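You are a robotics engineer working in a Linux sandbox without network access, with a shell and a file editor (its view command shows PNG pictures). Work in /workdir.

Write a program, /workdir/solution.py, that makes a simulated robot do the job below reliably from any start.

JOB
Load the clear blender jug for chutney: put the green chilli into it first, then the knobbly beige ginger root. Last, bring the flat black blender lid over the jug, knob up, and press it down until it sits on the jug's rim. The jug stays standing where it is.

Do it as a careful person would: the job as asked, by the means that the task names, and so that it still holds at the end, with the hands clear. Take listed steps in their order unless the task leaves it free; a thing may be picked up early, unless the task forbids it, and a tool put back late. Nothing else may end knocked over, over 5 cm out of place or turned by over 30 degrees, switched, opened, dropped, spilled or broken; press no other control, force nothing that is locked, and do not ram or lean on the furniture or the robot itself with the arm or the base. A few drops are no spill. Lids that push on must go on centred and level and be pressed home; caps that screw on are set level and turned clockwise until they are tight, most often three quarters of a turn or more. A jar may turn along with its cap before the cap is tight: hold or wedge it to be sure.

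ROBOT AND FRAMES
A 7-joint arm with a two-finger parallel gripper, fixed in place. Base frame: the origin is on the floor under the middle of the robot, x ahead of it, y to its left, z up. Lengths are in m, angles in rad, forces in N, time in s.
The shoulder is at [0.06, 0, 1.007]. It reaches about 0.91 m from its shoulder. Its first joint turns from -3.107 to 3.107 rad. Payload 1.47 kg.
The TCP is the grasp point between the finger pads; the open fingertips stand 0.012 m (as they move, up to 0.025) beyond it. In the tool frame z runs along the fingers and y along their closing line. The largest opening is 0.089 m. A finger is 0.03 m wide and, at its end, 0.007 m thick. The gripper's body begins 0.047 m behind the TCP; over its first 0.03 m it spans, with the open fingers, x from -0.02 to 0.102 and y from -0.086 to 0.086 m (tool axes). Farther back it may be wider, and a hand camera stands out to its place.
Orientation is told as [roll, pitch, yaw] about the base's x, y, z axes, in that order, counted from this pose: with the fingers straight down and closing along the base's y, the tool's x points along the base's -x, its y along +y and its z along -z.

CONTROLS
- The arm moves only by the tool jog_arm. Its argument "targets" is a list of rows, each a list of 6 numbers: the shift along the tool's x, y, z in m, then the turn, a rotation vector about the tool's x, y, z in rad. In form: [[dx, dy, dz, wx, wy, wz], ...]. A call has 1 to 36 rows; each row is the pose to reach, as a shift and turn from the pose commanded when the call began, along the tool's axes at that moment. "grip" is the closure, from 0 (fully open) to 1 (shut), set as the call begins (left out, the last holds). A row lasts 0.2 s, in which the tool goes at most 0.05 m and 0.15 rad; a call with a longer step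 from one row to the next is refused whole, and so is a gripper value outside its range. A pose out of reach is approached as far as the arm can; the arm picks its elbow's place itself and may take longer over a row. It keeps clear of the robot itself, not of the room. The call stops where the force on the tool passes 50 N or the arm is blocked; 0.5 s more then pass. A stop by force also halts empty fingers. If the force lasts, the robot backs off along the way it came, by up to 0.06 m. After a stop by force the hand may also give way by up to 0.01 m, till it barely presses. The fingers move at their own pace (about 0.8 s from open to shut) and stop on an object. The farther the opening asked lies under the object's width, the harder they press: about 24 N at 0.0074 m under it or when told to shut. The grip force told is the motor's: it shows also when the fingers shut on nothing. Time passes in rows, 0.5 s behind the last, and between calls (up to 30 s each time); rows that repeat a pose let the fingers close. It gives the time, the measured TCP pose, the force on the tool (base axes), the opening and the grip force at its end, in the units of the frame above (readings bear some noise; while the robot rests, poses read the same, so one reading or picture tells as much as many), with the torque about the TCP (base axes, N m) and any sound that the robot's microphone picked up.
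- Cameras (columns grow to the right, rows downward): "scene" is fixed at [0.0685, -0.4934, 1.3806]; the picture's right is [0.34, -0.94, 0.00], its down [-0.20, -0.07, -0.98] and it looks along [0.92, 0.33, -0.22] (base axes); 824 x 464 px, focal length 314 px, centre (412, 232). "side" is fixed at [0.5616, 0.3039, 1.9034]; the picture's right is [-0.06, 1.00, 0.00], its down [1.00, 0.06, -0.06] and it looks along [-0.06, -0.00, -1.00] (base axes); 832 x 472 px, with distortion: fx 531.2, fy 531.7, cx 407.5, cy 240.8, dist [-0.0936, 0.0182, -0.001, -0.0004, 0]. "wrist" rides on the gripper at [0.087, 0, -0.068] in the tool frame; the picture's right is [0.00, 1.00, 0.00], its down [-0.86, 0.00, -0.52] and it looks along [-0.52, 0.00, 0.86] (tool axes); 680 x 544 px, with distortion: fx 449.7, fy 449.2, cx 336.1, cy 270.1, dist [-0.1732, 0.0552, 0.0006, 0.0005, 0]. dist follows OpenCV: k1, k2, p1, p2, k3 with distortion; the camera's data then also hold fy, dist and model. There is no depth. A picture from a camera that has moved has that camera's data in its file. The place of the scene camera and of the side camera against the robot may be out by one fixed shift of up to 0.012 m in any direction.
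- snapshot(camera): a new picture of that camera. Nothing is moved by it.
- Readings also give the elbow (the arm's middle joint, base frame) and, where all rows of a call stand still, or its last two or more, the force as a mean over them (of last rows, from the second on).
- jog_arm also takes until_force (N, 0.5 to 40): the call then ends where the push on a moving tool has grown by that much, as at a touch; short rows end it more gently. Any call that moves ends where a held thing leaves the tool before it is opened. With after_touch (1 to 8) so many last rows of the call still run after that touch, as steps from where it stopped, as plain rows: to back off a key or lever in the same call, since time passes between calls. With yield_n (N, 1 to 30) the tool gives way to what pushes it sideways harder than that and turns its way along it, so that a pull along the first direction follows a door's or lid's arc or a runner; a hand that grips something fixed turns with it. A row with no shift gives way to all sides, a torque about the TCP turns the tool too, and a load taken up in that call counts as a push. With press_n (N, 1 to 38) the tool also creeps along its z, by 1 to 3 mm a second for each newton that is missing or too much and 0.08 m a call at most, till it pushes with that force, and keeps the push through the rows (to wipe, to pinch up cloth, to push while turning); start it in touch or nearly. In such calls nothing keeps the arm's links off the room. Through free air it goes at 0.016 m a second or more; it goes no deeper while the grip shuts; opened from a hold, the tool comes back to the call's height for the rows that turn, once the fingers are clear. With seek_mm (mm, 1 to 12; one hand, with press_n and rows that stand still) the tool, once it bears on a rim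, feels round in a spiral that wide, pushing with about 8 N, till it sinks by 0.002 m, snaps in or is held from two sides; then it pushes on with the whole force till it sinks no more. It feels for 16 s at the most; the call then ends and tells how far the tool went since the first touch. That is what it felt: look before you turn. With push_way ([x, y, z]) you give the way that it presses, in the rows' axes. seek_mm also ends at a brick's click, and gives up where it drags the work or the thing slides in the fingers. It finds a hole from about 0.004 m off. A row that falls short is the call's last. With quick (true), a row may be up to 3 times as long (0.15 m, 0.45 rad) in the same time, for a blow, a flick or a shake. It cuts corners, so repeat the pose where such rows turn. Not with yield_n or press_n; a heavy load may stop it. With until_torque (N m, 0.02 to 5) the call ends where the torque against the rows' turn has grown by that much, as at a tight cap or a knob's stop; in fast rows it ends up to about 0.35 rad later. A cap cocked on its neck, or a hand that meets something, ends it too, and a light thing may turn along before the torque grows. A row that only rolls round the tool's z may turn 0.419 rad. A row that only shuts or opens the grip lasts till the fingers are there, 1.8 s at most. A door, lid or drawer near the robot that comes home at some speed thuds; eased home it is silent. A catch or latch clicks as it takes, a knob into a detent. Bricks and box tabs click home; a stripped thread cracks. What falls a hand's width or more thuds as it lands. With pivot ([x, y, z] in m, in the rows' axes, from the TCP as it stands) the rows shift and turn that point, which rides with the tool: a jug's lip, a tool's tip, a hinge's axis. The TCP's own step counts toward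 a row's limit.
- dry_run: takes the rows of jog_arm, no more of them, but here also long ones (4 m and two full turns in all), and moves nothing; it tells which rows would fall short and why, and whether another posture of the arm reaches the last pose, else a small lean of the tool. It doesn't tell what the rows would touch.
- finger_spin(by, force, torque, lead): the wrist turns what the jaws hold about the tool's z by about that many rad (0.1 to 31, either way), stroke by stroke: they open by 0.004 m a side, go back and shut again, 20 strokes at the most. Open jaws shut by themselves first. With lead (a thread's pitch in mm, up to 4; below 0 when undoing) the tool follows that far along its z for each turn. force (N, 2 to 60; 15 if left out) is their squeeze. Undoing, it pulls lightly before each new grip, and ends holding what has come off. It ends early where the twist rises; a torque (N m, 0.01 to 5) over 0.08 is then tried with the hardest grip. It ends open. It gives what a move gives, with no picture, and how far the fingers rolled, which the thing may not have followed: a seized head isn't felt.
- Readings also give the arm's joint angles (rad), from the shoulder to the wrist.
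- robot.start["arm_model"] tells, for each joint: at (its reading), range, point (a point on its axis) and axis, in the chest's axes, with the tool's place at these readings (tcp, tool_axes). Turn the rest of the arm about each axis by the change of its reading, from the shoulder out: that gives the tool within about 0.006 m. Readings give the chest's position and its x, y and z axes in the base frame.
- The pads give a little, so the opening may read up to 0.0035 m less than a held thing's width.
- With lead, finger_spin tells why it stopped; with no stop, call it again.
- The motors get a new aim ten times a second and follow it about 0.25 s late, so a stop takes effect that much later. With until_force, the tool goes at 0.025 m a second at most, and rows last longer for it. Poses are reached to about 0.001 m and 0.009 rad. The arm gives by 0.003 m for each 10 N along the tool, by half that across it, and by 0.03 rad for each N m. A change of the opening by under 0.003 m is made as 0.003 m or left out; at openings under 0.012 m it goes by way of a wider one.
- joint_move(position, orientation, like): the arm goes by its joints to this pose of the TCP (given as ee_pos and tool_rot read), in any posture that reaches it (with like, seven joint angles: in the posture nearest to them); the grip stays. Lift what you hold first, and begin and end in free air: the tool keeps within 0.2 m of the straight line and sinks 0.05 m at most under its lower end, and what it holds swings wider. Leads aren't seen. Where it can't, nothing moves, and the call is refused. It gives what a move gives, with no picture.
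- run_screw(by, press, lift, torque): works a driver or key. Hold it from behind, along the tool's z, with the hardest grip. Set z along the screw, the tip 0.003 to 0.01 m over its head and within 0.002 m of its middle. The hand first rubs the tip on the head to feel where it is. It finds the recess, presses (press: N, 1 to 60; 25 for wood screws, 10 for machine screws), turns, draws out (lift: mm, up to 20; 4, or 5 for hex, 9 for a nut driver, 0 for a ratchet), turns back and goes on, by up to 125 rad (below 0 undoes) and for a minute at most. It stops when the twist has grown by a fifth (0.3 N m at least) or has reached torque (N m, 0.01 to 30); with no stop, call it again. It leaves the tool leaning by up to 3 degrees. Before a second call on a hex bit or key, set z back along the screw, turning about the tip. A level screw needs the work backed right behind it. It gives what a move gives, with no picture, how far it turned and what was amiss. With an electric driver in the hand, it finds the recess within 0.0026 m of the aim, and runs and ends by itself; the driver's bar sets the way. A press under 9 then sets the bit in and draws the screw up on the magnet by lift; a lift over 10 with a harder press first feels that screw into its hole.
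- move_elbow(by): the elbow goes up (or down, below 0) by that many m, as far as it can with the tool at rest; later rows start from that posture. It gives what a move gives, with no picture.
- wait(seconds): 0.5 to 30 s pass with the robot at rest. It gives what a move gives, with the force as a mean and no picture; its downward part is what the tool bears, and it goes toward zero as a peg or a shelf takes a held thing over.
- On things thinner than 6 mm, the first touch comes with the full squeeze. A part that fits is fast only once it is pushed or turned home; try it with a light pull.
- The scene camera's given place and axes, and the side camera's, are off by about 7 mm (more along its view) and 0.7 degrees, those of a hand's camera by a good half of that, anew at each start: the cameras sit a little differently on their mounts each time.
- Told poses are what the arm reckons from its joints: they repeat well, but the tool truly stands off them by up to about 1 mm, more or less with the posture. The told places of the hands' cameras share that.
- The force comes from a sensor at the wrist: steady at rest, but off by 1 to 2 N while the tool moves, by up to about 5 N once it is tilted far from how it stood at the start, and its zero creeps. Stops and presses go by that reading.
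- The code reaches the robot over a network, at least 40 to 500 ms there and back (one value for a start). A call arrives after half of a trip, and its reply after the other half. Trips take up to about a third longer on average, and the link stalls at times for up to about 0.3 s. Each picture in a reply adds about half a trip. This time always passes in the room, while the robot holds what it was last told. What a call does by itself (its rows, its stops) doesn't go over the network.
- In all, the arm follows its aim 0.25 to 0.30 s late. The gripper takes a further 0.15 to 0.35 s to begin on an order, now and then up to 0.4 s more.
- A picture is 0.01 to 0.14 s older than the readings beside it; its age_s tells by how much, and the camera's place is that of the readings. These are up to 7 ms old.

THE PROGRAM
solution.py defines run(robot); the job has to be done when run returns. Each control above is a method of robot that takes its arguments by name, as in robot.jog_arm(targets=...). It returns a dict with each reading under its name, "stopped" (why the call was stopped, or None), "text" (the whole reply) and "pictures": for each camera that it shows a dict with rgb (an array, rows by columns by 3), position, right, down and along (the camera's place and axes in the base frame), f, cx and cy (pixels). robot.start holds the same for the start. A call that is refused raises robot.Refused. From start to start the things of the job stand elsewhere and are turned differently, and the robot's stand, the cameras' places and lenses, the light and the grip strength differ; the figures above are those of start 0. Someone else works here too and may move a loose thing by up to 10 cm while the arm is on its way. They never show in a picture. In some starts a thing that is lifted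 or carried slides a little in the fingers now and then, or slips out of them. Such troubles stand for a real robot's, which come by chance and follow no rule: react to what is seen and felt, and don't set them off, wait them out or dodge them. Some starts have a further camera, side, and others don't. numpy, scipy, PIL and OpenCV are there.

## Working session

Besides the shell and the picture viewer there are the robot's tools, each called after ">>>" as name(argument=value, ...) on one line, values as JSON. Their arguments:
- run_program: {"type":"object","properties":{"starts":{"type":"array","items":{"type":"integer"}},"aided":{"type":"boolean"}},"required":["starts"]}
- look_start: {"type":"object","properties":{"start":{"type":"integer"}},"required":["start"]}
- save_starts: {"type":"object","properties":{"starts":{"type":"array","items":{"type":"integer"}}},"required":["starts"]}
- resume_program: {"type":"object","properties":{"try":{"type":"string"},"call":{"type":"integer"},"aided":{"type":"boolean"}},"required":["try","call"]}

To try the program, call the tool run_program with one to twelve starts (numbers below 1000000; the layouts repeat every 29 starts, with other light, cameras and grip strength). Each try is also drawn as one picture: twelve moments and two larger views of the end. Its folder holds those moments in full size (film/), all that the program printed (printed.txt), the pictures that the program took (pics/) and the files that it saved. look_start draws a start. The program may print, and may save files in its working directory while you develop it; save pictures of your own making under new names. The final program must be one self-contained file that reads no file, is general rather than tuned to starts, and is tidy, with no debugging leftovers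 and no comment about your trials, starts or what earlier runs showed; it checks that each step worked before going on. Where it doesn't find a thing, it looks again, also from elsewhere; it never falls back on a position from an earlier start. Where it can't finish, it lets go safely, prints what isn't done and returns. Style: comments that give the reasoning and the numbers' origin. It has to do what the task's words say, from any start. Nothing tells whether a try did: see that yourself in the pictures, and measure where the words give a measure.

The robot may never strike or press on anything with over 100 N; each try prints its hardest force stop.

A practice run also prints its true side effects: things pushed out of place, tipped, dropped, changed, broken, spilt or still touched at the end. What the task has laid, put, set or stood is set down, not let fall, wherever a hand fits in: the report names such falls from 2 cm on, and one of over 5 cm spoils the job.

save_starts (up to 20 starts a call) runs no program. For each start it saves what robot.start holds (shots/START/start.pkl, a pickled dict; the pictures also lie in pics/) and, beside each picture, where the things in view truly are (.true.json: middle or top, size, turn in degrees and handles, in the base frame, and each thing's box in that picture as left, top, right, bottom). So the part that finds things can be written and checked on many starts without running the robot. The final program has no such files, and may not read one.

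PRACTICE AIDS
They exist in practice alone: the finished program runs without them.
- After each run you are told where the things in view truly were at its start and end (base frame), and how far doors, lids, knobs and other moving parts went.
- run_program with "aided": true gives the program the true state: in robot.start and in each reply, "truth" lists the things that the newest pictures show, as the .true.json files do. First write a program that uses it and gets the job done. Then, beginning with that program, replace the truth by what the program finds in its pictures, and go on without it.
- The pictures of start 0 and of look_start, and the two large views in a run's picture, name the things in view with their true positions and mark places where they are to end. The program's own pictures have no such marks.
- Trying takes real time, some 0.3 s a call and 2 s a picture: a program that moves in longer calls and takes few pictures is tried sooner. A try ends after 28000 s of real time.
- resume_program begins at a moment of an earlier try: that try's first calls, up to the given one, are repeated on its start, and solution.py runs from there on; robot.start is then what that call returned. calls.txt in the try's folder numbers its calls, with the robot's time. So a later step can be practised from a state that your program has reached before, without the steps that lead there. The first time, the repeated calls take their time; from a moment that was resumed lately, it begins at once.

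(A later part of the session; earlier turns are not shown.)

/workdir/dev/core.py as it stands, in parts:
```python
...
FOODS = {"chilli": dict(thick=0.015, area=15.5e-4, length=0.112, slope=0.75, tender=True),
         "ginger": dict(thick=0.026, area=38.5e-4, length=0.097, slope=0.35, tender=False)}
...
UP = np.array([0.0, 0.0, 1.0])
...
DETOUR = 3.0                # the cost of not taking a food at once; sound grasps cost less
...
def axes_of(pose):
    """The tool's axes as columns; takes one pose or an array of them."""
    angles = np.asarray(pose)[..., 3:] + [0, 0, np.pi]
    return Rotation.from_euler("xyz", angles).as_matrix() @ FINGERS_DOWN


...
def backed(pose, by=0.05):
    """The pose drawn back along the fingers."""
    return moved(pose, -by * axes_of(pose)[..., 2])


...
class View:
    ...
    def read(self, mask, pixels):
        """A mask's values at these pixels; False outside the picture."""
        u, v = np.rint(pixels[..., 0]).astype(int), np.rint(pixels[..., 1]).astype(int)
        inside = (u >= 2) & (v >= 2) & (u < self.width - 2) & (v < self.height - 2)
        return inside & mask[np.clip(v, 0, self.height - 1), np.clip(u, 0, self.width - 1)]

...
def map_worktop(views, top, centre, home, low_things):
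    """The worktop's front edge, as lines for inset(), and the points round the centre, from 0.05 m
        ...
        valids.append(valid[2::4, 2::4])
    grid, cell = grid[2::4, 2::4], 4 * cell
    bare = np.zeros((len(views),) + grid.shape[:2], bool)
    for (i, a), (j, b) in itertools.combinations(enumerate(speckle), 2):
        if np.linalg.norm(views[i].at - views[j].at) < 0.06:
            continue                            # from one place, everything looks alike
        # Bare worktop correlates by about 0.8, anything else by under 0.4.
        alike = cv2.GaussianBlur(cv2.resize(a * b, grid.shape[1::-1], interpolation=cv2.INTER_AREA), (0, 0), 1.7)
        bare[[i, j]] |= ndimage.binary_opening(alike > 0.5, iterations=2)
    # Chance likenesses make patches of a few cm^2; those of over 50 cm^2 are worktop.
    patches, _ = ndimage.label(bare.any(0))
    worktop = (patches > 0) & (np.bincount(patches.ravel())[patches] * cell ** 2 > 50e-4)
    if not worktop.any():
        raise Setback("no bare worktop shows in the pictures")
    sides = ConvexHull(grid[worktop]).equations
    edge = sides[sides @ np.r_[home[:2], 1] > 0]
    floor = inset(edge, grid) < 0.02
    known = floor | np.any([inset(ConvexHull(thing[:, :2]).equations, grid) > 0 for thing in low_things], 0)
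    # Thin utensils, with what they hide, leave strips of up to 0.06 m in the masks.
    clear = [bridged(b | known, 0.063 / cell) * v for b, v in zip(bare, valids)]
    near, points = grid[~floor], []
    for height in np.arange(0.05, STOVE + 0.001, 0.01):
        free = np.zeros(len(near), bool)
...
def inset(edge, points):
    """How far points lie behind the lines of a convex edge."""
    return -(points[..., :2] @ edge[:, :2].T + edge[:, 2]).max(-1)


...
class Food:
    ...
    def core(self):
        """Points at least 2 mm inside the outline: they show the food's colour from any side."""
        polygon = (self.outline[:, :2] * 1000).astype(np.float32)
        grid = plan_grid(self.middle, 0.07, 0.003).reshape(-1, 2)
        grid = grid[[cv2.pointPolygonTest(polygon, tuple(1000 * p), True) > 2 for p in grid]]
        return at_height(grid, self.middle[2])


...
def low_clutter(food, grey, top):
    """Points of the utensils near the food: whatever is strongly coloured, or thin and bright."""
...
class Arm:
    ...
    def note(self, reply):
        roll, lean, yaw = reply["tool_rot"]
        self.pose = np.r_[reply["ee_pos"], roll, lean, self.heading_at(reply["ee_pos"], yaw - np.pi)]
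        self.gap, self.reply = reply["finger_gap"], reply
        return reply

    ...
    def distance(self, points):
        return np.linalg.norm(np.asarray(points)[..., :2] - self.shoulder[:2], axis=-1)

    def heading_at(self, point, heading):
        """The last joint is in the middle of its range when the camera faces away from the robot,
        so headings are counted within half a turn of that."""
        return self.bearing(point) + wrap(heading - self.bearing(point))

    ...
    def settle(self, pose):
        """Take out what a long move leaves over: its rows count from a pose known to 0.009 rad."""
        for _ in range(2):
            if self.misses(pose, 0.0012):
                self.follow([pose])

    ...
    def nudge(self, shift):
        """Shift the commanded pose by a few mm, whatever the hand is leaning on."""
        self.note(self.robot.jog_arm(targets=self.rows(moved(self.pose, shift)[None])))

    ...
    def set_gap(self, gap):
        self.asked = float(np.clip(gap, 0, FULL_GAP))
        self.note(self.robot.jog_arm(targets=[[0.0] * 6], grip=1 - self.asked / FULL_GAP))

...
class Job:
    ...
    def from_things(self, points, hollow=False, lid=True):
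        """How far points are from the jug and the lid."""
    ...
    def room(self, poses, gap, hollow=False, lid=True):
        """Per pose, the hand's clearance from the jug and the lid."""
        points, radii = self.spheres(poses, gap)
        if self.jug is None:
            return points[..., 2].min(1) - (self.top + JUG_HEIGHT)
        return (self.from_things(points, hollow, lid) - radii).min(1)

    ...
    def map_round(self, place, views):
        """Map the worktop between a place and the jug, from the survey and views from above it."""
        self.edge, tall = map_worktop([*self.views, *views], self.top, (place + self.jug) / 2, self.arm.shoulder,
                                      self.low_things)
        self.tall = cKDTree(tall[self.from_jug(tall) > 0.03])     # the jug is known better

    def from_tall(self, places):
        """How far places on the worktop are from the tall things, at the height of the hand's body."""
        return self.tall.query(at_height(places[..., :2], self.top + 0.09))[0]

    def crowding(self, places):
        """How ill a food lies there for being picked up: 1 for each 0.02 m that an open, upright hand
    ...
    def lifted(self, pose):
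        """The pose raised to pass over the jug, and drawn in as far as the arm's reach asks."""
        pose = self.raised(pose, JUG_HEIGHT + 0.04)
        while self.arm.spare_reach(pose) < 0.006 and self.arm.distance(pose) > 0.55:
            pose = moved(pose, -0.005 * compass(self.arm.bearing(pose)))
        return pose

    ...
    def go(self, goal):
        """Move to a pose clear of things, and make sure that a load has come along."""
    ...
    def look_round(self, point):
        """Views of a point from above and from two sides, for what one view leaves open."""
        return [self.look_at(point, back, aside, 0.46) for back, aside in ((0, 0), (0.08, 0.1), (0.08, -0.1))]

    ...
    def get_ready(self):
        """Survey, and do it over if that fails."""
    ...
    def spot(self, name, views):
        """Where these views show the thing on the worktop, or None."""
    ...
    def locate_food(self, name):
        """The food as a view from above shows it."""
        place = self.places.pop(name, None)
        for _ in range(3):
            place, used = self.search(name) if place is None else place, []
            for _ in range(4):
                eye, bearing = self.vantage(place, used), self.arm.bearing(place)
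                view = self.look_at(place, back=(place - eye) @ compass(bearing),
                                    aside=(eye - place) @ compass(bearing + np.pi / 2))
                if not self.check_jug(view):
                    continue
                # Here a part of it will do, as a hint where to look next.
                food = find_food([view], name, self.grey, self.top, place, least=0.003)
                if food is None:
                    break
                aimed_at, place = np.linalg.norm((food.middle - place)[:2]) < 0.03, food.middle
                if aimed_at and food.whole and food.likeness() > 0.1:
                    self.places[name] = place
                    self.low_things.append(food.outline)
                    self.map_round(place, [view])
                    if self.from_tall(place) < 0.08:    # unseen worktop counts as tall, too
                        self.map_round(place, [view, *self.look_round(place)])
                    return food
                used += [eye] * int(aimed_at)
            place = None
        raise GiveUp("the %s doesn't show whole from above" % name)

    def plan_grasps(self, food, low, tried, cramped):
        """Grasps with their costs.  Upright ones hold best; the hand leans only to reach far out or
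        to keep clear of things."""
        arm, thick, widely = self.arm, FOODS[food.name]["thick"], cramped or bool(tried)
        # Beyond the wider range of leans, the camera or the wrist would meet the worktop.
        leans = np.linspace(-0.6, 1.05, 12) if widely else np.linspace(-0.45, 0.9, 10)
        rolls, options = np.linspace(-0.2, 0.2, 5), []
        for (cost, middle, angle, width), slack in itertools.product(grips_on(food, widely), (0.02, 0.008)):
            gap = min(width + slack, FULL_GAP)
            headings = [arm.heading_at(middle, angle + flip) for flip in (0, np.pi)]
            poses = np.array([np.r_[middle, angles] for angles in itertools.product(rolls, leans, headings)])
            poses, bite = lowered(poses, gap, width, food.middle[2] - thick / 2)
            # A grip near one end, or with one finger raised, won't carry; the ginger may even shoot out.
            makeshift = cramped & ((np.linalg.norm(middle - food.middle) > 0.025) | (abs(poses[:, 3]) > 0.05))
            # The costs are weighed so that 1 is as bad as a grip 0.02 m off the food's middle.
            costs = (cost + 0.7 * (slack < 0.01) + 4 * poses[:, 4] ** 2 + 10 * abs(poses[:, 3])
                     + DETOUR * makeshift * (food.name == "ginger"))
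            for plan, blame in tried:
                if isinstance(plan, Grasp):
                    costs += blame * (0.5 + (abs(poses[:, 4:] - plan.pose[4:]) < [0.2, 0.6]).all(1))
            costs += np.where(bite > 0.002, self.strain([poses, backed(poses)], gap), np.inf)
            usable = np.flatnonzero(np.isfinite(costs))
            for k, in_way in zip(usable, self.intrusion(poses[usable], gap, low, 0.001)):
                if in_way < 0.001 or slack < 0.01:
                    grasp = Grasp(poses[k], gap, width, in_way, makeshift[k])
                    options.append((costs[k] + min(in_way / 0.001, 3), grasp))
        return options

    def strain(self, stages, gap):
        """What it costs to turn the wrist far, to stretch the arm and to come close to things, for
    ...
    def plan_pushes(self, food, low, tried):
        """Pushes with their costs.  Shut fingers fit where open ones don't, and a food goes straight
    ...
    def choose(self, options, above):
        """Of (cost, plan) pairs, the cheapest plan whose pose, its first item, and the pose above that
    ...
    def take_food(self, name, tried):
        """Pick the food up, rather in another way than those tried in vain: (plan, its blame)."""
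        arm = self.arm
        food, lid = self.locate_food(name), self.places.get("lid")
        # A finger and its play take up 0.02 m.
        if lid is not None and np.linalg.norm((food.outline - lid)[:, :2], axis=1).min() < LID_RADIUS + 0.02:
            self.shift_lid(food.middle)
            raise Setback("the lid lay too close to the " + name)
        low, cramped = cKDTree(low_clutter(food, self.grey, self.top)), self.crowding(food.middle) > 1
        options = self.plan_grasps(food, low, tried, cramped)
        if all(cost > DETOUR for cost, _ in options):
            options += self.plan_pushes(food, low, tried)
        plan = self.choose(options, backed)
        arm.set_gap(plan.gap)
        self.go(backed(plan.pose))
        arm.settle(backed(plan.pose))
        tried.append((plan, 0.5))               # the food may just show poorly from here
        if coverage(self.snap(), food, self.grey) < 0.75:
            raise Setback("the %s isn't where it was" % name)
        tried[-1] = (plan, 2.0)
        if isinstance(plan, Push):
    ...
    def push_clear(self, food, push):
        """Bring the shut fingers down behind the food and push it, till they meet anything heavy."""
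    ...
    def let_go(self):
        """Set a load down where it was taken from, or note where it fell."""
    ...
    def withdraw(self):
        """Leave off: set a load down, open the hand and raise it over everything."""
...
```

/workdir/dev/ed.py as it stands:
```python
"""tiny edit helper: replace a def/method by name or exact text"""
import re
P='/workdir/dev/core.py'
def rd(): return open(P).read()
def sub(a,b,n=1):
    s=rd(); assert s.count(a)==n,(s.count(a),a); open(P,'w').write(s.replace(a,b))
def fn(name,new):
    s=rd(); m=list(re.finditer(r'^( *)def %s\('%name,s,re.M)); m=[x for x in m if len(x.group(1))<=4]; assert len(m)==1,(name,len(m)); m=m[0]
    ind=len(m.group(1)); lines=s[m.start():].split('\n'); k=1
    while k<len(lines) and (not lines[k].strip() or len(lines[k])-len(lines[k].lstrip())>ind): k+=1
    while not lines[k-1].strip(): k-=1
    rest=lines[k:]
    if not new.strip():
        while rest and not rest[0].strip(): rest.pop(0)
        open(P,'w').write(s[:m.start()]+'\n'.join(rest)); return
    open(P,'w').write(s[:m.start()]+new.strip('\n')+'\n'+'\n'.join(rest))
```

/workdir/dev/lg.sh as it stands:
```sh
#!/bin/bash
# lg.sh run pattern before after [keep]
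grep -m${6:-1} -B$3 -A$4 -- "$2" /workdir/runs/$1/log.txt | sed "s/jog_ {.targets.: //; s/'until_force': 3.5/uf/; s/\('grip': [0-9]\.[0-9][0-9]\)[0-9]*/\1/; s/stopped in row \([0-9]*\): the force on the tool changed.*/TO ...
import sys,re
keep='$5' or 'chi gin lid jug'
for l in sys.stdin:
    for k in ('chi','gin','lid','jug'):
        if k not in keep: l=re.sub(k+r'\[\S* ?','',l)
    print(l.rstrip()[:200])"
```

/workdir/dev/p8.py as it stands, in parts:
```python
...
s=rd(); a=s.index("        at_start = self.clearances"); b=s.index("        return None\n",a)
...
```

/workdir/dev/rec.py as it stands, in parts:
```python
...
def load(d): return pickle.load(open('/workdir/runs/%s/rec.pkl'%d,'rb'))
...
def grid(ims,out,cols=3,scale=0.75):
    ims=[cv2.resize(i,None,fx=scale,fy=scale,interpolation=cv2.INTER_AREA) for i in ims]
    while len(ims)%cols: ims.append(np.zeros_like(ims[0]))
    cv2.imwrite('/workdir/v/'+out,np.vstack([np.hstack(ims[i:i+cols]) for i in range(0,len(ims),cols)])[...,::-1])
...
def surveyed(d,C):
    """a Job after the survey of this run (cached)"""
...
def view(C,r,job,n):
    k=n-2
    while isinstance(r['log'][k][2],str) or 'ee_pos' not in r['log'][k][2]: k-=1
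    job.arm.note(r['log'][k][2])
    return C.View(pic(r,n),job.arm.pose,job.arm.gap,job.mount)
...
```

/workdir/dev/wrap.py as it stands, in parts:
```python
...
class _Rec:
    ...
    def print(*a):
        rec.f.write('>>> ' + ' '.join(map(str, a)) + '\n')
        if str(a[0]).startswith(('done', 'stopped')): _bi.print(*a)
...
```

```bash
cd /workdir && dev/lg.sh 041_start70 "touch" 4 8 gin | cut -c1-250; python -c "
import pickle
r=pickle.load(open('runs/041_start70/rec.pkl','rb'))
for l in r['log'][-4:]:
    print(l[0], {k:v for k,v in l[1].items() if k!='targets'}, l[1].get('targets',[0])[-1], l[2]['text'][-330:] if l[0]!='snapshot' else '')
"
```

```text
20 snap   gin[0.259,0.675,0.814]/-93.0/0
21 1,'grip': 1.0} 45.2 [0.2466,0.6272,1.1005] [0.0,0.485,-1.86] F[0.2,-0.3,-0.5] gap 0.0 q[1.3,0.2,0.0,1.5,-0.0,0.9,0.0]
22 7} 47.4 [0.2599,0.6772,0.8809] [0.0,0.0,-1.862] F[0.0,0.1,0.1] gap 0.0 q[1.3,1.0,0.0,0.7,-0.0,1.4,0.0]
23 26,uf} 52.6 [0.2605,0.6773,0.8515] [0.0,-0.002,-1.854] F[0.2,-0.6,0.1] gap 0.0 q[1.3,1.0,0.1,0.8,-0.0,1.3,0.0] TOUCH r23
>>> touch True 0.0004
24 snap   gin[0.259,0.675,0.814]/-93.0/0
25 8,'press_n': 3} 54.0 [0.2647,0.6892,0.8481] [0.001,0.0,-1.854] F[0.7,0.4,0.8] gap 0.0 q[1.3,1.2,0.0,0.4,-0.0,1.5,0.0]
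26 snap   gin[0.259,0.675,0.814]/-93.0/0
27 3} 55.0 [0.2645,0.6889,0.8482] [0.001,0.0,-1.854] F[0.7,0.9,1.8] gap 0.0 q[1.3,1.2,0.0,0.4,-0.0,1.5,0.0]
28 2} 55.9 [0.2644,0.6877,0.8684] [0.0,0.007,-1.854] F[0.3,-0.5,-0.2] gap 0.0 q[1.3,1.2,0.0,0.4,-0.0,1.5,0.0]
Traceback (most recent call last):
  File "solution.py", line 1783, in run
    try: _run(rec)
jog_arm {'press_n': 3, 'push_way': [0.0019999986666669337, 0.0, 0.999998000000667]} [0.03999951145822983, 0.00018078507185583713, -7.99991295819942e-05, 0.0, 0.0, 0.0] , -0.045, 1.463, 0.003]
elbow: [0.1439, 0.2823, 1.0542]
out of reach, approached as far as the arm can: row 3 (row 3: the arm is stretched; short by 0.001 m and 0.0 rad)
joints allow a turn about the tool's z of: [2.967, -2.967]
chest position: [0.0, 0.0001, 1.0071]
chest axes: [[1.0, 0.0, 0.0], [0.0, 1.0, 0.0], [0.0, 0.0, 1.0]]
snapshot {'camera': 'wrist'} 0 
jog_arm {} [0.0, 3.99999933333337e-05, -0.039999980000001704, 0.0, 0.0, 0.0] 4, -0.044, 1.478, 0.003]
elbow: [0.1437, 0.2819, 1.0499]
out of reach, approached as far as the arm can: row 1 (row 1: the arm is stretched; short by 0.02 m and 0.0 rad)
joints allow a turn about the tool's z of: [3.142, -3.142]
chest position: [0.0, 0.0001, 1.0071]
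chest axes: [[1.0, 0.0, 0.0], [0.0, 1.0, 0.0], [0.0, 0.0, 1.0]]
jog_arm {} [0.0003439361729537034, 0.0001481030303965325, -0.0398998718469286, 0.0, 0.0, 0.0] 12, -0.044, 1.503, 0.002]
elbow: [0.1441, 0.2809, 1.058]
out of reach, approached as far as the arm can: row 1 (row 1: the arm is stretched; short by 0.02 m and 0.0 rad)
joints allow a turn about the tool's z of: [3.142, -3.142]
chest position: [0.0, 0.0001, 1.0071]
chest axes: [[1.0, 0.0, 0.0], [0.0, 1.0, 0.0], [0.0, 0.0, 1.0]]
```

>>> run_program(starts=[72], aided=true)

```text
start 72: the program crashed; ended at 111 s after 58 calls; force stops 0; side effects: none; picture: runs/042_start72/film.png
truly, at the start (base frame, m): chilli middle [0.544, 0.245, 0.81], turned -13.0 degrees; blender jug middle [0.467, 0.476, 0.903], turned 144.0 degrees; ginger root middle [0.169, 0.521, 0.814], turned -45.0 degrees; blender lid middle [0.67, 0.074, 0.819], turned 41.0 degrees
truly, at the end (base frame, m): chilli middle [0.544, 0.245, 0.81], turned -13.0 degrees; blender jug middle [0.467, 0.476, 0.903], turned 144.0 degrees; ginger root middle [0.203, 0.602, 0.814], turned -61.0 degrees; blender lid middle [0.67, 0.074, 0.819], turned 41.0 degrees; middle burner knob middle [0.411, 0.774, 0.881], turned to 0.0 degrees (shut 0.0, open 170.0); dinner plate middle [0.475, 0.797, 0.922], turned -45.0 degrees; right burner knob middle [0.574, 0.611, 0.881], turned to 0.0 degrees (shut 0.0, open 170.0); left burner knob middle [0.251, 0.934, 0.881], turned to 0.0 degrees (shut 0.0, open 170.0)
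truly, parts that move: right burner knob turns from 0 (shut) to 170 (open) degrees: 0 at the start, 0 to 0 on the way, 0 at the end; middle burner knob turns from 0 (shut) to 170 (open) degrees: 0 at the start, 0 to 0 on the way, 0 at the end; left burner knob turns from 0 (shut) to 170 (open) degrees: 0 at the start, 0 to 0 on the way, 0 at the end; left pot cupboard door turns from 0 (shut) to 108 (open) degrees: 0 at the start, 0 to 0 on the way, 0 at the end
Traceback (most recent call last):
  File "solution.py", line 1783, in run
    try: _run(rec)
         ~~~~^^^^^
  File "solution.py", line 1740, in run
    arm.set_gap(0); job.go(moved(pose, 0.03 * UP)); arm.settle(moved(pose, 0.03 * UP))
                    ~~~~~~^^^^^^^^^^^^^^^^^^^^^^^^
  File "solution.py", line 1002, in go
    raise Setback("there is no clear way for the hand")
<run_path>.Setback: there is no clear way for the hand
```

```bash
cd /workdir && grep -E "press_n|>>>" runs/042_start72/log.txt | sed 's/jog_ {.targets.: //; s/q\[.*//' | cut -c1-150
```

```text
>>> touch False -0.0076
24 9,'press_n': 3} 53.5 [0.1749,0.5621,0.8329] [0.005,0.004,-1.77] F[-0.2,-0.5,0.0] gap 0.0 
>>> RESULT ginger 0.0 3 0 [0.008 0.04 ] [0.034 0.079] -0.29
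>>> touch True 0.0002
38 8,'press_n': 3} 77.2 [0.1909,0.5525,0.8487] [-0.004,0.599,-1.808] F[-0.4,0.0,-1.6] gap 0.0 
>>> RESULT ginger 0.6 3 3.14 [-0.009 -0.038] [-0.  0.] 0.03
>>> touch True -0.0021
50 9,'press_n': 6} 99.4 [0.1617,0.6092,0.8468] [0.0,0.599,-1.801] F[-0.3,-0.1,-1.5] gap 0.0 
>>> RESULT ginger 0.6 6 1.57 [-0.038  0.01 ] [-0.  0.] -0.02
```

```bash
cd /workdir/dev && cat > e5.py <<'E'
from ed import *
sub('''                    if self.from_tall(place) < 0.08:    # unseen worktop counts as tall, too
                        self.map_round(place, [view, *self.look_round(place)])
''','')
sub('''        low, cramped = cKDTree(low_clutter(food, self.grey, self.top)), self.crowding(food.middle) > 1
        options = self.plan_grasps(food, low, tried, cramped)
        if all(cost > DETOUR for cost, _ in options):
            options += self.plan_pushes(food, low, tried)
''','''        low = cKDTree(low_clutter(food, self.grey, self.top))
        options = self.plan_grasps(food, low, tried)
        if all(cost > DETOUR for cost, _ in options):
            # Unseen worktop is mapped as something tall, so more views may show more room.
            self.map_round(food.middle, [food.view, *self.look_round(food.middle)])
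            options = self.plan_grasps(food, low, tried) + self.plan_pushes(food, low, tried)
''')
sub("def plan_grasps(self, food, low, tried, cramped):","def plan_grasps(self, food, low, tried):")
sub('''        arm, thick, widely = self.arm, FOODS[food.name]["thick"], cramped or bool(tried)
''','''        arm, thick, cramped = self.arm, FOODS[food.name]["thick"], self.crowding(food.middle) > 1
        widely = cramped or bool(tried)
''')
E
python e5.py; cat > hook_plan.py <<'E'

# ---- dev hook: log the plans
_choose = Job.choose
def _choose2(self, options, above):
    p = _choose(self, options, above)
    if isinstance(p, (Grasp, Push)):
        best = [min([c for c, o in options if isinstance(o, k)], default=99) for k in (Grasp, Push)]
        name = [n for n in FOODS if n in self.places][0]
        print("PLAN", name, np.round(self.places[name][:2], 3), "dj %.3f cr %.1f" % (np.linalg.norm((self.places[name] - self.jug)[:2]), self.crowding(self.places[name])),
              type(p).__name__, "%.1f/%.1f" % tuple(best), np.round(p.pose[3:], 2), [np.round(a * 1.0, 3).tolist() for a in p[1:]])
    return p
Job.choose = _choose2
E
cat > hook_gin.py <<'E'

_put = Job.put_in
def _put_in(self, name):
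    if name == "chilli": self.places.pop(name, None)
    else: _put(self, name)
Job.put_in = _put_in
Job.close_jug = lambda self: None
E
cat core.py hook_plan.py hook_gin.py wrap.py > ../solution.py
```

```text
(no output)
```

>>> resume_program(try="039_start107", call=54, aided=true)

```text
start 107: the program ran to its end; ended at 193 s after 45 calls; force stops 0; side effects: none; picture: runs/043_start107/film.png
truly, at the start (base frame, m): chilli middle [0.486, 0.14, 0.81], turned 158.0 degrees; blender jug middle [0.555, 0.308, 0.903], turned -45.0 degrees; ginger root middle [0.407, 0.441, 0.814], turned 72.0 degrees; blender lid middle [0.676, -0.028, 0.819], turned 46.0 degrees
truly, at the end (base frame, m): chilli middle [0.549, 0.319, 0.85], turned -163.0 degrees; blender jug middle [0.555, 0.308, 0.903], turned -45.0 degrees; ginger root middle [0.527, 0.309, 0.855], turned -26.0 degrees; blender lid middle [0.676, -0.028, 0.819], turned 46.0 degrees; right burner knob middle [0.574, 0.54, 0.881], turned to 0.0 degrees (shut 0.0, open 170.0); tongs middle [0.735, 0.276, 0.815], turned -42.0 degrees; oil spoon middle [0.718, 0.364, 0.807], turned 127.0 degrees; iron turner middle [0.754, 0.6, 0.968], turned -100.0 degrees; wooden spatula middle [0.799, 0.454, 0.869], turned -133.0 degrees; lid middle [0.873, 0.431, 0.94], turned -27.0 degrees; lid middle [0.944, 0.315, 1.079], turned -135.0 degrees
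truly, parts that move: right burner knob turns from 0 (shut) to 170 (open) degrees: 0 at the start, 0 to 0 on the way, 0 at the end; right pot cupboard door turns from 0 (shut) to 108 (open) degrees: 0 at the start, 0 to 0 on the way, 0 at the end; left pot cupboard door turns from 0 (shut) to 108 (open) degrees: 0 at the start, 0 to 0 on the way, 0 at the end; middle burner knob turns from 0 (shut) to 170 (open) degrees: 0 at the start, 0 to 0 on the way, 0 at the end
done: the chilli and the ginger are in the jug and its lid is on
```

```bash
cd /workdir && dev/lg.sh 043_start107 PLAN 0 12 gin | sed 's/q\[.*\]//' | cut -c1-170; printf 'def run(robot):\n    t=robot.start["text"]\n    print(t[:170], t[-260:])\n' > solution.py
```

```text
>>> PLAN ginger [0.502 0.432] dj 0.111 cr 3.7 Grasp 3.1/9.9 [ 0.   -0.3   2.48] [0.089, 0.075, 0.0, 0.0]
29 1,'grip': 0.0} 161.4 [0.4952,0.2848,1.1545] [0.005,0.659,-2.363] F[-0.2,-0.2,0.3] gap 0.0887 
30 30} 168.2 [0.4768,0.4566,0.8709] [0.003,-0.295,-0.663] F[0.1,-0.3,-0.1] gap 0.0887 
31 2} 169.3 [0.4775,0.4551,0.8712] [0.0,-0.303,-0.661] F[-0.1,-0.2,0.1] gap 0.0887 
32 snap   gin[0.501,0.427,0.814]/65.0/0
33 17,uf} 173.4 [0.4886,0.446,0.8229] [0.002,-0.303,-0.661] F[0.0,-0.4,0.2] gap 0.0887 
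34 snap   gin[0.501,0.427,0.814]/65.0/0
35 1,'grip': 1.0} 175.5 [0.4887,0.4466,0.8253] [0.001,-0.302,-0.66] F[-1.2,-0.1,3.3] gap 0.0652 
36 3} 176.8 [0.4773,0.4543,0.869] [-0.005,-0.295,-0.658] F[0.0,-0.5,-0.6] gap 0.0652 
37 dry_ {'targets': 13} every row is in reach
38 29} 183.8 [0.5467,0.3241,1.0715] [0.0,0.356,-2.534] F[-0.3,-0.3,-0.5] gap 0.0644 
39 snap   gin[0.531,0.325,1.049]/-47.0/38
40 13,uf} 187.2 [0.546,0.3238,1.0206] [-0.002,0.35,-2.543] F[-0.1,-0.2,-0.4] gap 0.0644 
```

>>> resume_program(try="039_start107", call=64)

```text
start 107: the program ran to its end; ended at 121 s after 0 calls; force stops 0; side effects: ginger is still touched; picture: runs/044_start107/film.png
truly, at the start (base frame, m): chilli middle [0.486, 0.14, 0.81], turned 158.0 degrees; blender jug middle [0.555, 0.308, 0.903], turned -45.0 degrees; ginger root middle [0.407, 0.441, 0.814], turned 72.0 degrees; blender lid middle [0.676, -0.028, 0.819], turned 46.0 degrees
truly, at the end (base frame, m): chilli middle [0.543, 0.333, 0.851], turned -143.0 degrees; blender jug middle [0.555, 0.308, 0.903], turned -45.0 degrees; ginger root middle [0.505, 0.425, 0.815], turned 71.0 degrees; blender lid middle [0.676, -0.028, 0.819], turned 46.0 degrees; right burner knob middle [0.574, 0.54, 0.881], turned to 0.0 degrees (shut 0.0, open 170.0); oil spoon middle [0.718, 0.364, 0.807], turned 127.0 degrees; dinner plate middle [0.475, 0.727, 0.922], turned -45.0 degrees; steel oil bowl middle [0.78, 0.476, 0.831], turned -45.0 degrees; tongs middle [0.735, 0.276, 0.815], turned -42.0 degrees; wooden spatula middle [0.799, 0.454, 0.869], turned -133.0 degrees; drip tray middle [0.708, 0.676, 0.905], turned -25.0 degrees; low pan support middle [0.708, 0.676, 0.925], turned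 0.0 degrees; iron dosa pan middle [0.713, 0.672, 0.954], turned -56.0 degrees; ragi dosa middle [0.712, 0.677, 0.946], its own corners [[0.626, 0.72, 0.946], [0.652, 0.6, 0.946], [0.787, 0.618, 0.946], [0.778, 0.746, 0.946]], 100% lying open; iron turner middle [0.754, 0.6, 0.968], turned -100.0 degrees; oil jar middle [0.873, 0.431, 0.874], turned -27.0 degrees
truly, parts that move: right burner knob turns from 0 (shut) to 170 (open) degrees: 0 at the start, 0 to 0 on the way, 0 at the end
time: 121.2
ee_pos: [0.4782, 0.4544, 0.83]
tool_rot: [0.002, -0.307, -0.466]
force: [-0.1, 0.4, 0.7]
torque: [-0.01, 0.03, 0.0]
finger_gap: 0.0612
grip_force: 2.5
joint a  -1.745]
chest position: [0.0001, -0.0, 1.0069]
chest axes: [[1.0, 0.0, 0.0], [0.0, 1.0, 0.0], [0.0, 0.0, 1.0]]
stopped in row 2: the force on the tool changed by as much as was asked; the commanded pose now lies on the row's line, as far along as the tool got
```

```bash
cd /workdir && cat dev/core.py > solution.py && cat >> solution.py <<'E'

def run(robot):
    class A(Arm):
        def __init__(s): s.robot=robot; s.shoulder=np.array([0.06,0,1.007]); s.note(robot.start)
    a=A(); r=a.reply
    def p(t): r=a.reply; print(t,r['ee_pos'],r['force'],r['torque'],r['finger_gap'],r['grip_force'],(r['stopped'] or '')[:40])
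    p('start')
    for i in range(6):
        a.nudge(np.array([0,0.003,0])); p('y')
    r=robot.snapshot(camera='wrist'); print([(t['centre'],t['yaw'],t['tilt']) for t in r['truth'] if 'ginger' in t['name']])
E
```

```text
(no output)
```

>>> resume_program(try="039_start107", call=63, aided=true)

```text
start 107: the program ran to its end; ended at 125 s after 7 calls; force stops 0; side effects: ginger is still touched; picture: runs/045_start107/film.png
truly, at the start (base frame, m): chilli middle [0.486, 0.14, 0.81], turned 158.0 degrees; blender jug middle [0.555, 0.308, 0.903], turned -45.0 degrees; ginger root middle [0.407, 0.441, 0.814], turned 72.0 degrees; blender lid middle [0.676, -0.028, 0.819], turned 46.0 degrees
truly, at the end (base frame, m): chilli middle [0.543, 0.333, 0.851], turned -143.0 degrees; blender jug middle [0.555, 0.308, 0.903], turned -45.0 degrees; ginger root middle [0.509, 0.435, 0.814], turned 66.0 degrees; blender lid middle [0.676, -0.028, 0.819], turned 46.0 degrees; right burner knob middle [0.574, 0.54, 0.881], turned to 0.0 degrees (shut 0.0, open 170.0); oil spoon middle [0.718, 0.364, 0.807], turned 127.0 degrees; dinner plate middle [0.475, 0.727, 0.922], turned -45.0 degrees; steel oil bowl middle [0.78, 0.476, 0.831], turned -45.0 degrees; tongs middle [0.735, 0.276, 0.815], turned -42.0 degrees; drip tray middle [0.708, 0.676, 0.905], turned -25.0 degrees; low pan support middle [0.708, 0.676, 0.925], turned 0.0 degrees; wooden spatula middle [0.799, 0.454, 0.869], turned -133.0 degrees; iron dosa pan middle [0.713, 0.672, 0.954], turned -56.0 degrees; ragi dosa middle [0.712, 0.677, 0.946], its own corners [[0.626, 0.72, 0.946], [0.652, 0.6, 0.946], [0.787, 0.618, 0.946], [0.778, 0.746, 0.946]], 100% lying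 open; iron turner middle [0.754, 0.6, 0.968], turned -100.0 degrees; oil jar middle [0.873, 0.431, 0.874], turned -27.0 degrees
truly, parts that move: right burner knob turns from 0 (shut) to 170 (open) degrees: 0 at the start, 0 to 0 on the way, 0 at the end
start [0.4783, 0.4543, 0.8299] [-0.1, 0.8, 0.7] [-0.05, 0.01, 0.0] 0.0619 4.7 
y [0.4786, 0.4565, 0.8296] [-0.3, -1.7, 2.3] [-0.06, -0.03, -0.01] 0.0616 3.7 
y [0.4776, 0.4601, 0.8292] [-0.3, -0.7, 0.0] [0.04, -0.03, 0.02] 0.0605 0.5 
y [0.4776, 0.4629, 0.8292] [-0.2, -0.4, 0.1] [0.0, -0.03, 0.0] 0.0599 0.2 stopped in row 1: the held thing left th
y [0.4777, 0.4664, 0.8297] [-0.3, -0.2, 0.0] [0.02, -0.06, 0.03] 0.0599 0.1 
y [0.4777, 0.4687, 0.8294] [-0.1, -0.6, 0.1] [0.05, -0.03, 0.03] 0.0599 0.1 
y [0.4771, 0.4722, 0.8295] [-0.6, -0.6, 0.4] [0.03, -0.06, 0.02] 0.0599 0.0 
[([0.509, 0.435, 0.814], 66.0, 0)]
```

```bash
cd /workdir/dev && cat > hook_cramp.py <<'E'

# ---- dev hook: shove a food into cramped places, then take it again
NAME, TRIALS, SPREAD = "ginger", 5, 0.11
_choose = Job.choose
def _choose2(self, options, above):
    p = _choose(self, options, above)
    if isinstance(p, (Grasp, Push)):
        best = [min([c for c, o in options if isinstance(o, k)], default=99) for k in (Grasp, Push)]
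        at = self.places[NAME]
        print("PLAN", np.round(at[:2], 3), "dj %.3f dt %.3f cr %.1f" % (np.linalg.norm((at - self.jug)[:2]), self.from_tall(at), self.crowding(at)),
              type(p).__name__, "%.1f/%.1f" % tuple(best), np.round(p.pose[3:], 2), [np.round(a * 1.0, 3).tolist() for a in p[1:]])
    return p
def run(robot):
    job = Job(robot); job.get_ready(); arm = job.arm
    rng = np.random.default_rng(int(1e7 * job.top))
    home = None
    for trial in range(TRIALS):
        Job.choose = _choose
        try:
            food = job.locate_food(NAME)
            home = food.middle if home is None else home
            job.map_round(food.middle, [food.view, *job.look_round(food.middle)])
            low = cKDTree(low_clutter(food, job.grey, job.top))
            ts = home + np.c_[rng.uniform(-SPREAD, SPREAD, (400, 2)), np.zeros(400)]
            def fine(t):
                sw = food.outline[::5] + np.linspace(0, 1, 6)[:, None, None] * (t - food.middle)
                return (np.linalg.norm(t - home) < SPREAD and np.linalg.norm(t - food.middle) > 0.02 and job.from_things(sw).min() > 0.003 and job.from_tall(t) > 0.022
                        and inset(job.edge, t) > 0.06 and arm.distance(t) < 0.75 and low.query(sw[-1])[0].min() > 0.002)
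            ts = np.array([t for t in ts if fine(t)])
            t = ts[np.argmax(job.crowding(ts) + rng.uniform(0, 2, len(ts)))]
            job.slides = lambda *a: [(0, t - food.middle)]
            plan = job.choose(job.plan_pushes(food, low, []), backed)
            del job.slides
            arm.set_gap(0); job.go(backed(plan.pose)); arm.settle(backed(plan.pose)); job.push_clear(food, plan)
            print("SHOVED", np.round(food.middle[:2], 3), "to", np.round(t[:2], 3))
        except Setback as s:
            print("SHOVE FAILED", s); job.__dict__.pop("slides", None)
        Job.choose = _choose2
        tried = []
        for k in range(12):
            try:
                job.take_food(NAME, tried)
                pose, gap = job.taken_at
                job.go(job.lifted(arm.pose))
                print("TAKEN after", k + 1)
                mid = pose[:3] + axes_of(pose) @ job.load[:, :3].mean(0)
                Job.choose = _choose
                opts = []
                for turn in rng.uniform(-3, 3, 30):
                    p = np.r_[home + Rotation.from_rotvec(turn * UP).apply(pose[:3] - mid) + UP * (mid[2] - home[2]), pose[3:5], arm.heading_at(home, pose[5] + turn)]
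                    if job.strain([p[None], backed(p)[None]], gap)[0] < 3: opts.append(p)
                if opts: job.taken_at = opts[0], gap
                job.let_go()
                break
            except Setback as s:
                print(s); job.let_go()
        else:
            print("NOT TAKEN"); break
    job.withdraw()
E
cat core.py hook_cramp.py wrap.py > ../solution.py; cat > ms2.sh <<'E'
#!/bin/bash
for d in /workdir/runs/$1_*; do echo "== $(basename $d)"; grep -E '^>>>|Error|GiveUp' $d/log.txt | sed 's/^>>> //; s/the ginger //; s/the chilli //; s/; the commanded.*//; s/a move was stopped: //; s/lay too cramped.*/pushed/; s/has to be taken anew.*/ANEW/' | awk '/^(PLAN|SHOVE)/{printf "\n%s",$0;next}{printf " | %s",$0}' | cut -c1-190; echo; done
E
chmod +x ms2.sh
```

```text
(no output)
```

>>> run_program(starts=[78,75,83], aided=true)

```text
start 78: the program ran to its end; ended at 458 s after 197 calls; force stops 0; side effects: none; picture: runs/046_start78/film.png
truly, at the start (base frame, m): chilli middle [0.486, 0.14, 0.81], turned 158.0 degrees; blender jug middle [0.555, 0.308, 0.903], turned -45.0 degrees; ginger root middle [0.407, 0.441, 0.814], turned 72.0 degrees; blender lid middle [0.676, -0.028, 0.819], turned 46.0 degrees
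truly, at the end (base frame, m): chilli middle [0.486, 0.14, 0.81], turned 158.0 degrees; blender jug middle [0.555, 0.308, 0.903], turned -45.0 degrees; ginger root middle [0.405, 0.447, 0.814], turned -34.0 degrees; blender lid middle [0.676, -0.028, 0.819], turned 46.0 degrees; right burner knob middle [0.574, 0.54, 0.881], turned to 0.0 degrees (shut 0.0, open 170.0); middle burner knob middle [0.411, 0.704, 0.881], turned to 0.0 degrees (shut 0.0, open 170.0); dinner plate middle [0.475, 0.727, 0.922], turned -45.0 degrees; iron dosa pan middle [0.713, 0.672, 0.954], turned -56.0 degrees; ragi dosa middle [0.712, 0.677, 0.946], its own corners [[0.626, 0.72, 0.946], [0.652, 0.6, 0.946], [0.787, 0.618, 0.946], [0.778, 0.746, 0.946]], 100% lying open; iron turner middle [0.754, 0.6, 0.968], turned -100.0 degrees; low pan support middle [0.708, 0.676, 0.925], turned 0.0 degrees; drip tray middle [0.708, 0.676, 0.905], turned -25.0 degrees; oil spoon middle [0.718, 0.364, 0.807], turned 127.0 degrees
truly, parts that move: right burner knob turns from 0 (shut) to 170 (open) degrees: 0 at the start, 0 to 0 on the way, 0 at the end; middle burner knob turns from 0 (shut) to 170 (open) degrees: 0 at the start, 0 to 0 on the way, 0 at the end; left pot cupboard door turns from 0 (shut) to 108 (open) degrees: 0 at the start, 0 to 0 on the way, 0 at the end; left burner knob turns from 0 (shut) to 170 (open) degrees: 0 at the start, 0 to 0 on the way, 0 at the end

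start 75: the program ran to its end; ended at 535 s after 246 calls; force stops 0; side effects: none; picture: runs/046_start75/film.png
truly, at the start (base frame, m): chilli middle [0.611, 0.32, 0.81], turned 40.0 degrees; blender jug middle [0.482, 0.442, 0.903], turned -134.0 degrees; ginger root middle [0.363, 0.531, 0.814], turned 160.0 degrees; blender lid middle [0.685, 0.093, 0.819], turned -67.0 degrees
truly, at the end (base frame, m): chilli middle [0.611, 0.32, 0.81], turned 40.0 degrees; blender jug middle [0.482, 0.442, 0.903], turned -134.0 degrees; ginger root middle [0.361, 0.537, 0.814], turned -107.0 degrees; blender lid middle [0.685, 0.093, 0.819], turned -67.0 degrees; right burner knob middle [0.574, 0.611, 0.881], turned to 0.0 degrees (shut 0.0, open 170.0); middle burner knob middle [0.411, 0.774, 0.881], turned to 0.0 degrees (shut 0.0, open 170.0); dinner plate middle [0.475, 0.797, 0.922], turned -45.0 degrees; oil spoon middle [0.718, 0.435, 0.807], turned 127.0 degrees
truly, parts that move: right burner knob turns from 0 (shut) to 170 (open) degrees: 0 at the start, 0 to 0 on the way, 0 at the end; middle burner knob turns from 0 (shut) to 170 (open) degrees: 0 at the start, 0 to 0 on the way, 0 at the end

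start 83: the program crashed; ended at 281 s after 139 calls; force stops 0; side effects: ginger on the floor; picture: runs/046_start83/film.png
truly, at the start (base frame, m): chilli middle [0.369, 0.252, 0.81], turned 157.0 degrees; blender jug middle [0.495, 0.324, 0.903], turned -50.0 degrees; ginger root middle [0.208, 0.434, 0.814], turned 11.0 degrees; blender lid middle [0.657, 0.038, 0.819], turned 74.0 degrees
truly, at the end (base frame, m): chilli middle [0.369, 0.252, 0.81], turned 157.0 degrees; blender jug middle [0.495, 0.324, 0.903], turned -50.0 degrees; ginger root middle [0.202, 0.289, 0.014], turned 37.0 degrees; blender lid middle [0.657, 0.038, 0.819], turned 74.0 degrees; lid middle [0.873, 0.431, 0.94], turned -27.0 degrees; paprika jar middle [0.944, 0.315, 1.045], turned -135.0 degrees; wooden spatula middle [0.799, 0.454, 0.869], turned -133.0 degrees; black pepper jar middle [1.007, 0.379, 1.045], turned -135.0 degrees; cinnamon jar middle [0.94, 0.311, 0.923], turned -135.0 degrees; oil jar middle [0.873, 0.431, 0.874], turned -27.0 degrees; lid middle [0.954, 0.442, 0.913], turned -45.0 degrees; iron turner middle [0.754, 0.6, 0.968], turned -100.0 degrees; spice rack middle [1.005, 0.379, 0.951], turned -45.0 degrees; turmeric jar middle [0.997, 0.368, 0.923], turned -135.0 degrees; steel oil bowl middle [0.78, 0.476, 0.831], turned -45.0 degrees; tongs middle [0.735, 0.276, 0.815], turned -42.0 degrees
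truly, parts that move: right burner knob turns from 0 (shut) to 170 (open) degrees: 0 at the start, 0 to 0 on the way, 0 at the end; middle burner knob turns from 0 (shut) to 170 (open) degrees: 0 at the start, 0 to 0 on the way, 0 at the end; left pot cupboard door turns from 0 (shut) to 108 (open) degrees: 0 at the start, 0 to 0 on the way, 0 at the end; left burner knob turns from 0 (shut) to 170 (open) degrees: 0 at the start, 0 to 0 on the way, 0 at the end
Traceback (most recent call last):
  File "solution.py", line 1822, in run
    try: _run(rec)
         ~~~~^^^^^
  File "solution.py", line 1771, in run
    job.take_food(NAME, tried)
    ~~~~~~~~~~~~~^^^^^^^^^^^^^
  File "solution.py", line 1293, in take_food
    food, lid = self.locate_food(name), self.places.get("lid")
                ~~~~~~~~~~~~~~~~^^^^^^
  File "solution.py", line 1191, in locate_food
    raise GiveUp("the %s doesn't show whole from above" % name)
<run_path>.GiveUp: the ginger doesn't show whole from above
```

```bash
cd /workdir && dev/ms2.sh 046
```

```text
== 046_start75

SHOVED [0.358 0.534] to [0.453 0.545]
PLAN [0.447 0.545] dj 0.099 dt 0.095 cr 4.3 Grasp 1.7/99.0 [ 0.   -0.45  2.85] [0.087, 0.067, 0.0, 0.0] | TAKEN after 1
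SHOVED [0.358 0.534] to [0.46 0.56]
PLAN [0.453 0.55 ] dj 0.101 dt 0.089 cr 4.5 Grasp 2.0/99.0 [ 0.   -0.3   2.96] [0.088, 0.068, 0.0, 0.0] | stopped in row 3: the held thing left the tool
PLAN [0.434 0.559] dj 0.118 dt 0.094 cr 3.4 Grasp 1.7/99.0 [ 0.   -0.3   2.73] [0.086, 0.066, 0.0, 0.0] | stopped in row 3: the held thing left the tool
PLAN [0.429 0.558] dj 0.120 dt 0.096 cr 3.2 Grasp 2.1/99.0 [0.   0.3  0.17] [0.088, 0.068, 0.0, 0.0] | TAKEN after 3
SHOVED [0.358 0.534] to [0.415 0.458]
PLAN [0.426 0.476] dj 0.074 dt 0.132 cr 4.8 Grasp 2.8/99.0 [ 0.   -0.6   2.54] [0.086, 0.066, 0.0, 0.0] | TAKEN after 1
SHOVED [0.354 0.523] to [0.465 0.544]
PLAN [0.43  0.517] dj 0.089 dt 0.121 cr 4.1 Grasp 1.8/99.0 [ 0.   -0.6   2.64] [0.088, 0.068, 0.0, 0.0] | stopped in row 3: the held thing left the tool
PLAN [0.404 0.535] dj 0.120 dt 0.124 cr 2.5 Grasp 1.0/99.0 [ 0.   -0.3   2.83] [0.088, 0.068, 0.0, 0.0] | TAKEN after 2
SHOVED [0.358 0.535] to [0.455 0.545]
PLAN [0.454 0.551] dj 0.101 dt 0.087 cr 4.6 Grasp 1.9/99.0 [ 0.   -0.45  2.81] [0.089, 0.071, 0.0, 0.0] | TAKEN after 1

== 046_start78

SHOVED [0.409 0.446] to [0.471 0.393]
PLAN [0.462 0.396] dj 0.103 dt 0.139 cr 3.4 Grasp 1.4/99.0 [ 0.   -0.3   1.58] [0.085, 0.065, 0.0, 0.0] | TAKEN after 1
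SHOVED [0.412 0.446] to [0.5   0.413]
PLAN [0.39  0.524] dj 0.247 dt 0.088 cr 1.1 Grasp 0.7/99.0 [ 0.    0.3  -0.11] [0.085, 0.065, 0.0, 0.0] | TAKEN after 1
SHOVED [0.41  0.445] to [0.46  0.356]
PLAN [0.448 0.368] dj 0.099 dt 0.164 cr 3.6 Grasp 2.6/99.0 [ 0.   -0.3   1.76] [0.085, 0.065, 0.0, 0.0] | TAKEN after 1
SHOVED [0.41  0.445] to [0.517 0.456]
PLAN [0.445 0.448] dj 0.153 dt 0.116 cr 0.9 Grasp 0.3/99.0 [0.   0.   2.32] [0.088, 0.068, 0.0, 0.0] | TAKEN after 1
SHOVED [0.41  0.446] to [0.512 0.418]
PLAN [0.494 0.415] dj 0.099 dt 0.111 cr 3.6 Grasp 2.2/99.0 [ 0.   -0.3   2.44] [0.089, 0.071, 0.0, 0.0] | TAKEN after 1

== 046_start83

SHOVED [0.213 0.435] to [0.123 0.463]
PLAN [0.133 0.449] dj 0.362 dt 0.163 cr 2.7 Grasp 0.0/99.0 [0.   0.   1.24] [0.088, 0.068, 0.0, 0.0] | TAKEN after 1
SHOVED [0.213 0.434] to [0.163 0.409]
PLAN [0.171 0.409] dj 0.315 dt 0.281 cr 2.8 Grasp 0.1/99.0 [0.   0.   1.76] [0.086, 0.066, 0.0, 0.0] | TAKEN after 1
SHOVED [0.217 0.438] to [0.127 0.423] | looking for the ginger | looking for the ginger |     raise GiveUp("the %s doesn't show whole from above" % name) | <run_path>.GiveUp: doesn't show wh
```

```bash
cd /workdir/dev && grep -n -B16 "SHOVED \[0.217" ../runs/046_start83/log.txt | grep snap | cut -c1-60; cat > t20.py <<'E'
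from rec import *
import re
C=core(); src=open('core.py').read()
d='046_start83'; r,job=surveyed(d,C); job.low_things=[]; [job.spot(n,job.views) for n in ('lid','chilli','ginger')]
k=[i+1 for i,l in enumerate(r['log']) if l[0]=='snapshot']
import sys
ns=[int(a) for a in sys.argv[1:]]
vs=[view(C,r,job,n) for n in ns]
import inspect
code=inspect.getsource(C.map_worktop).replace("    sides = ConvexHull","    KEEP.update(locals())\n    sides = ConvexHull").replace("        bare[[i, j]] |=","        KEEP['votes']=KEEP.get('votes',0)+ndimage.binary_opening(alike > 0.5, iterations=2)\n        bare[[i, j]] |=")
C.KEEP={}; exec(code,C.__dict__)
ims=[]
for views in (job.views,job.views+vs[:1],job.views+vs):
    C.KEEP.clear(); edge,tall=C.map_worktop(views,job.top,(np.array([0.21,0.43,0.8])+job.jug)/2,job.arm.shoulder,job.low_things)
    K=C.KEEP; im=np.zeros(K['worktop'].shape+(3,),np.uint8); im[...,1]=np.minimum(K['votes']*50,255); im[...,0]=K['worktop']*120; im[...,2]=(abs(C.inset(edge,K['grid']))<0.003)*255
    print(C.inset(edge,np.array([0.127,0.423]))); ims.append(cv2.resize(im[::-1],None,fx=2.5,fy=2.5,interpolation=0))
grid(ims,'m.png',3,1.0)
E
python t20.py $(grep -B16 "SHOVED \[0.217" ../runs/046_start83/log.txt | grep snap | cut -d' ' -f1)
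```

```text
96-90 snap   chi[0.369,0.252,0.81]/157.0/0 jug[0.495,0.324,0
98-92 snap   chi[0.369,0.252,0.81]/157.0/0 jug[0.495,0.324,0
100-94 snap   chi[0.369,0.252,0.81]/157.0/0 jug[0.495,0.324,
102-96 snap   chi[0.369,0.252,0.81]/157.0/0 jug[0.495,0.324,
-0.00786367936796295
0.16029288012006754
0.16858363313660096
```

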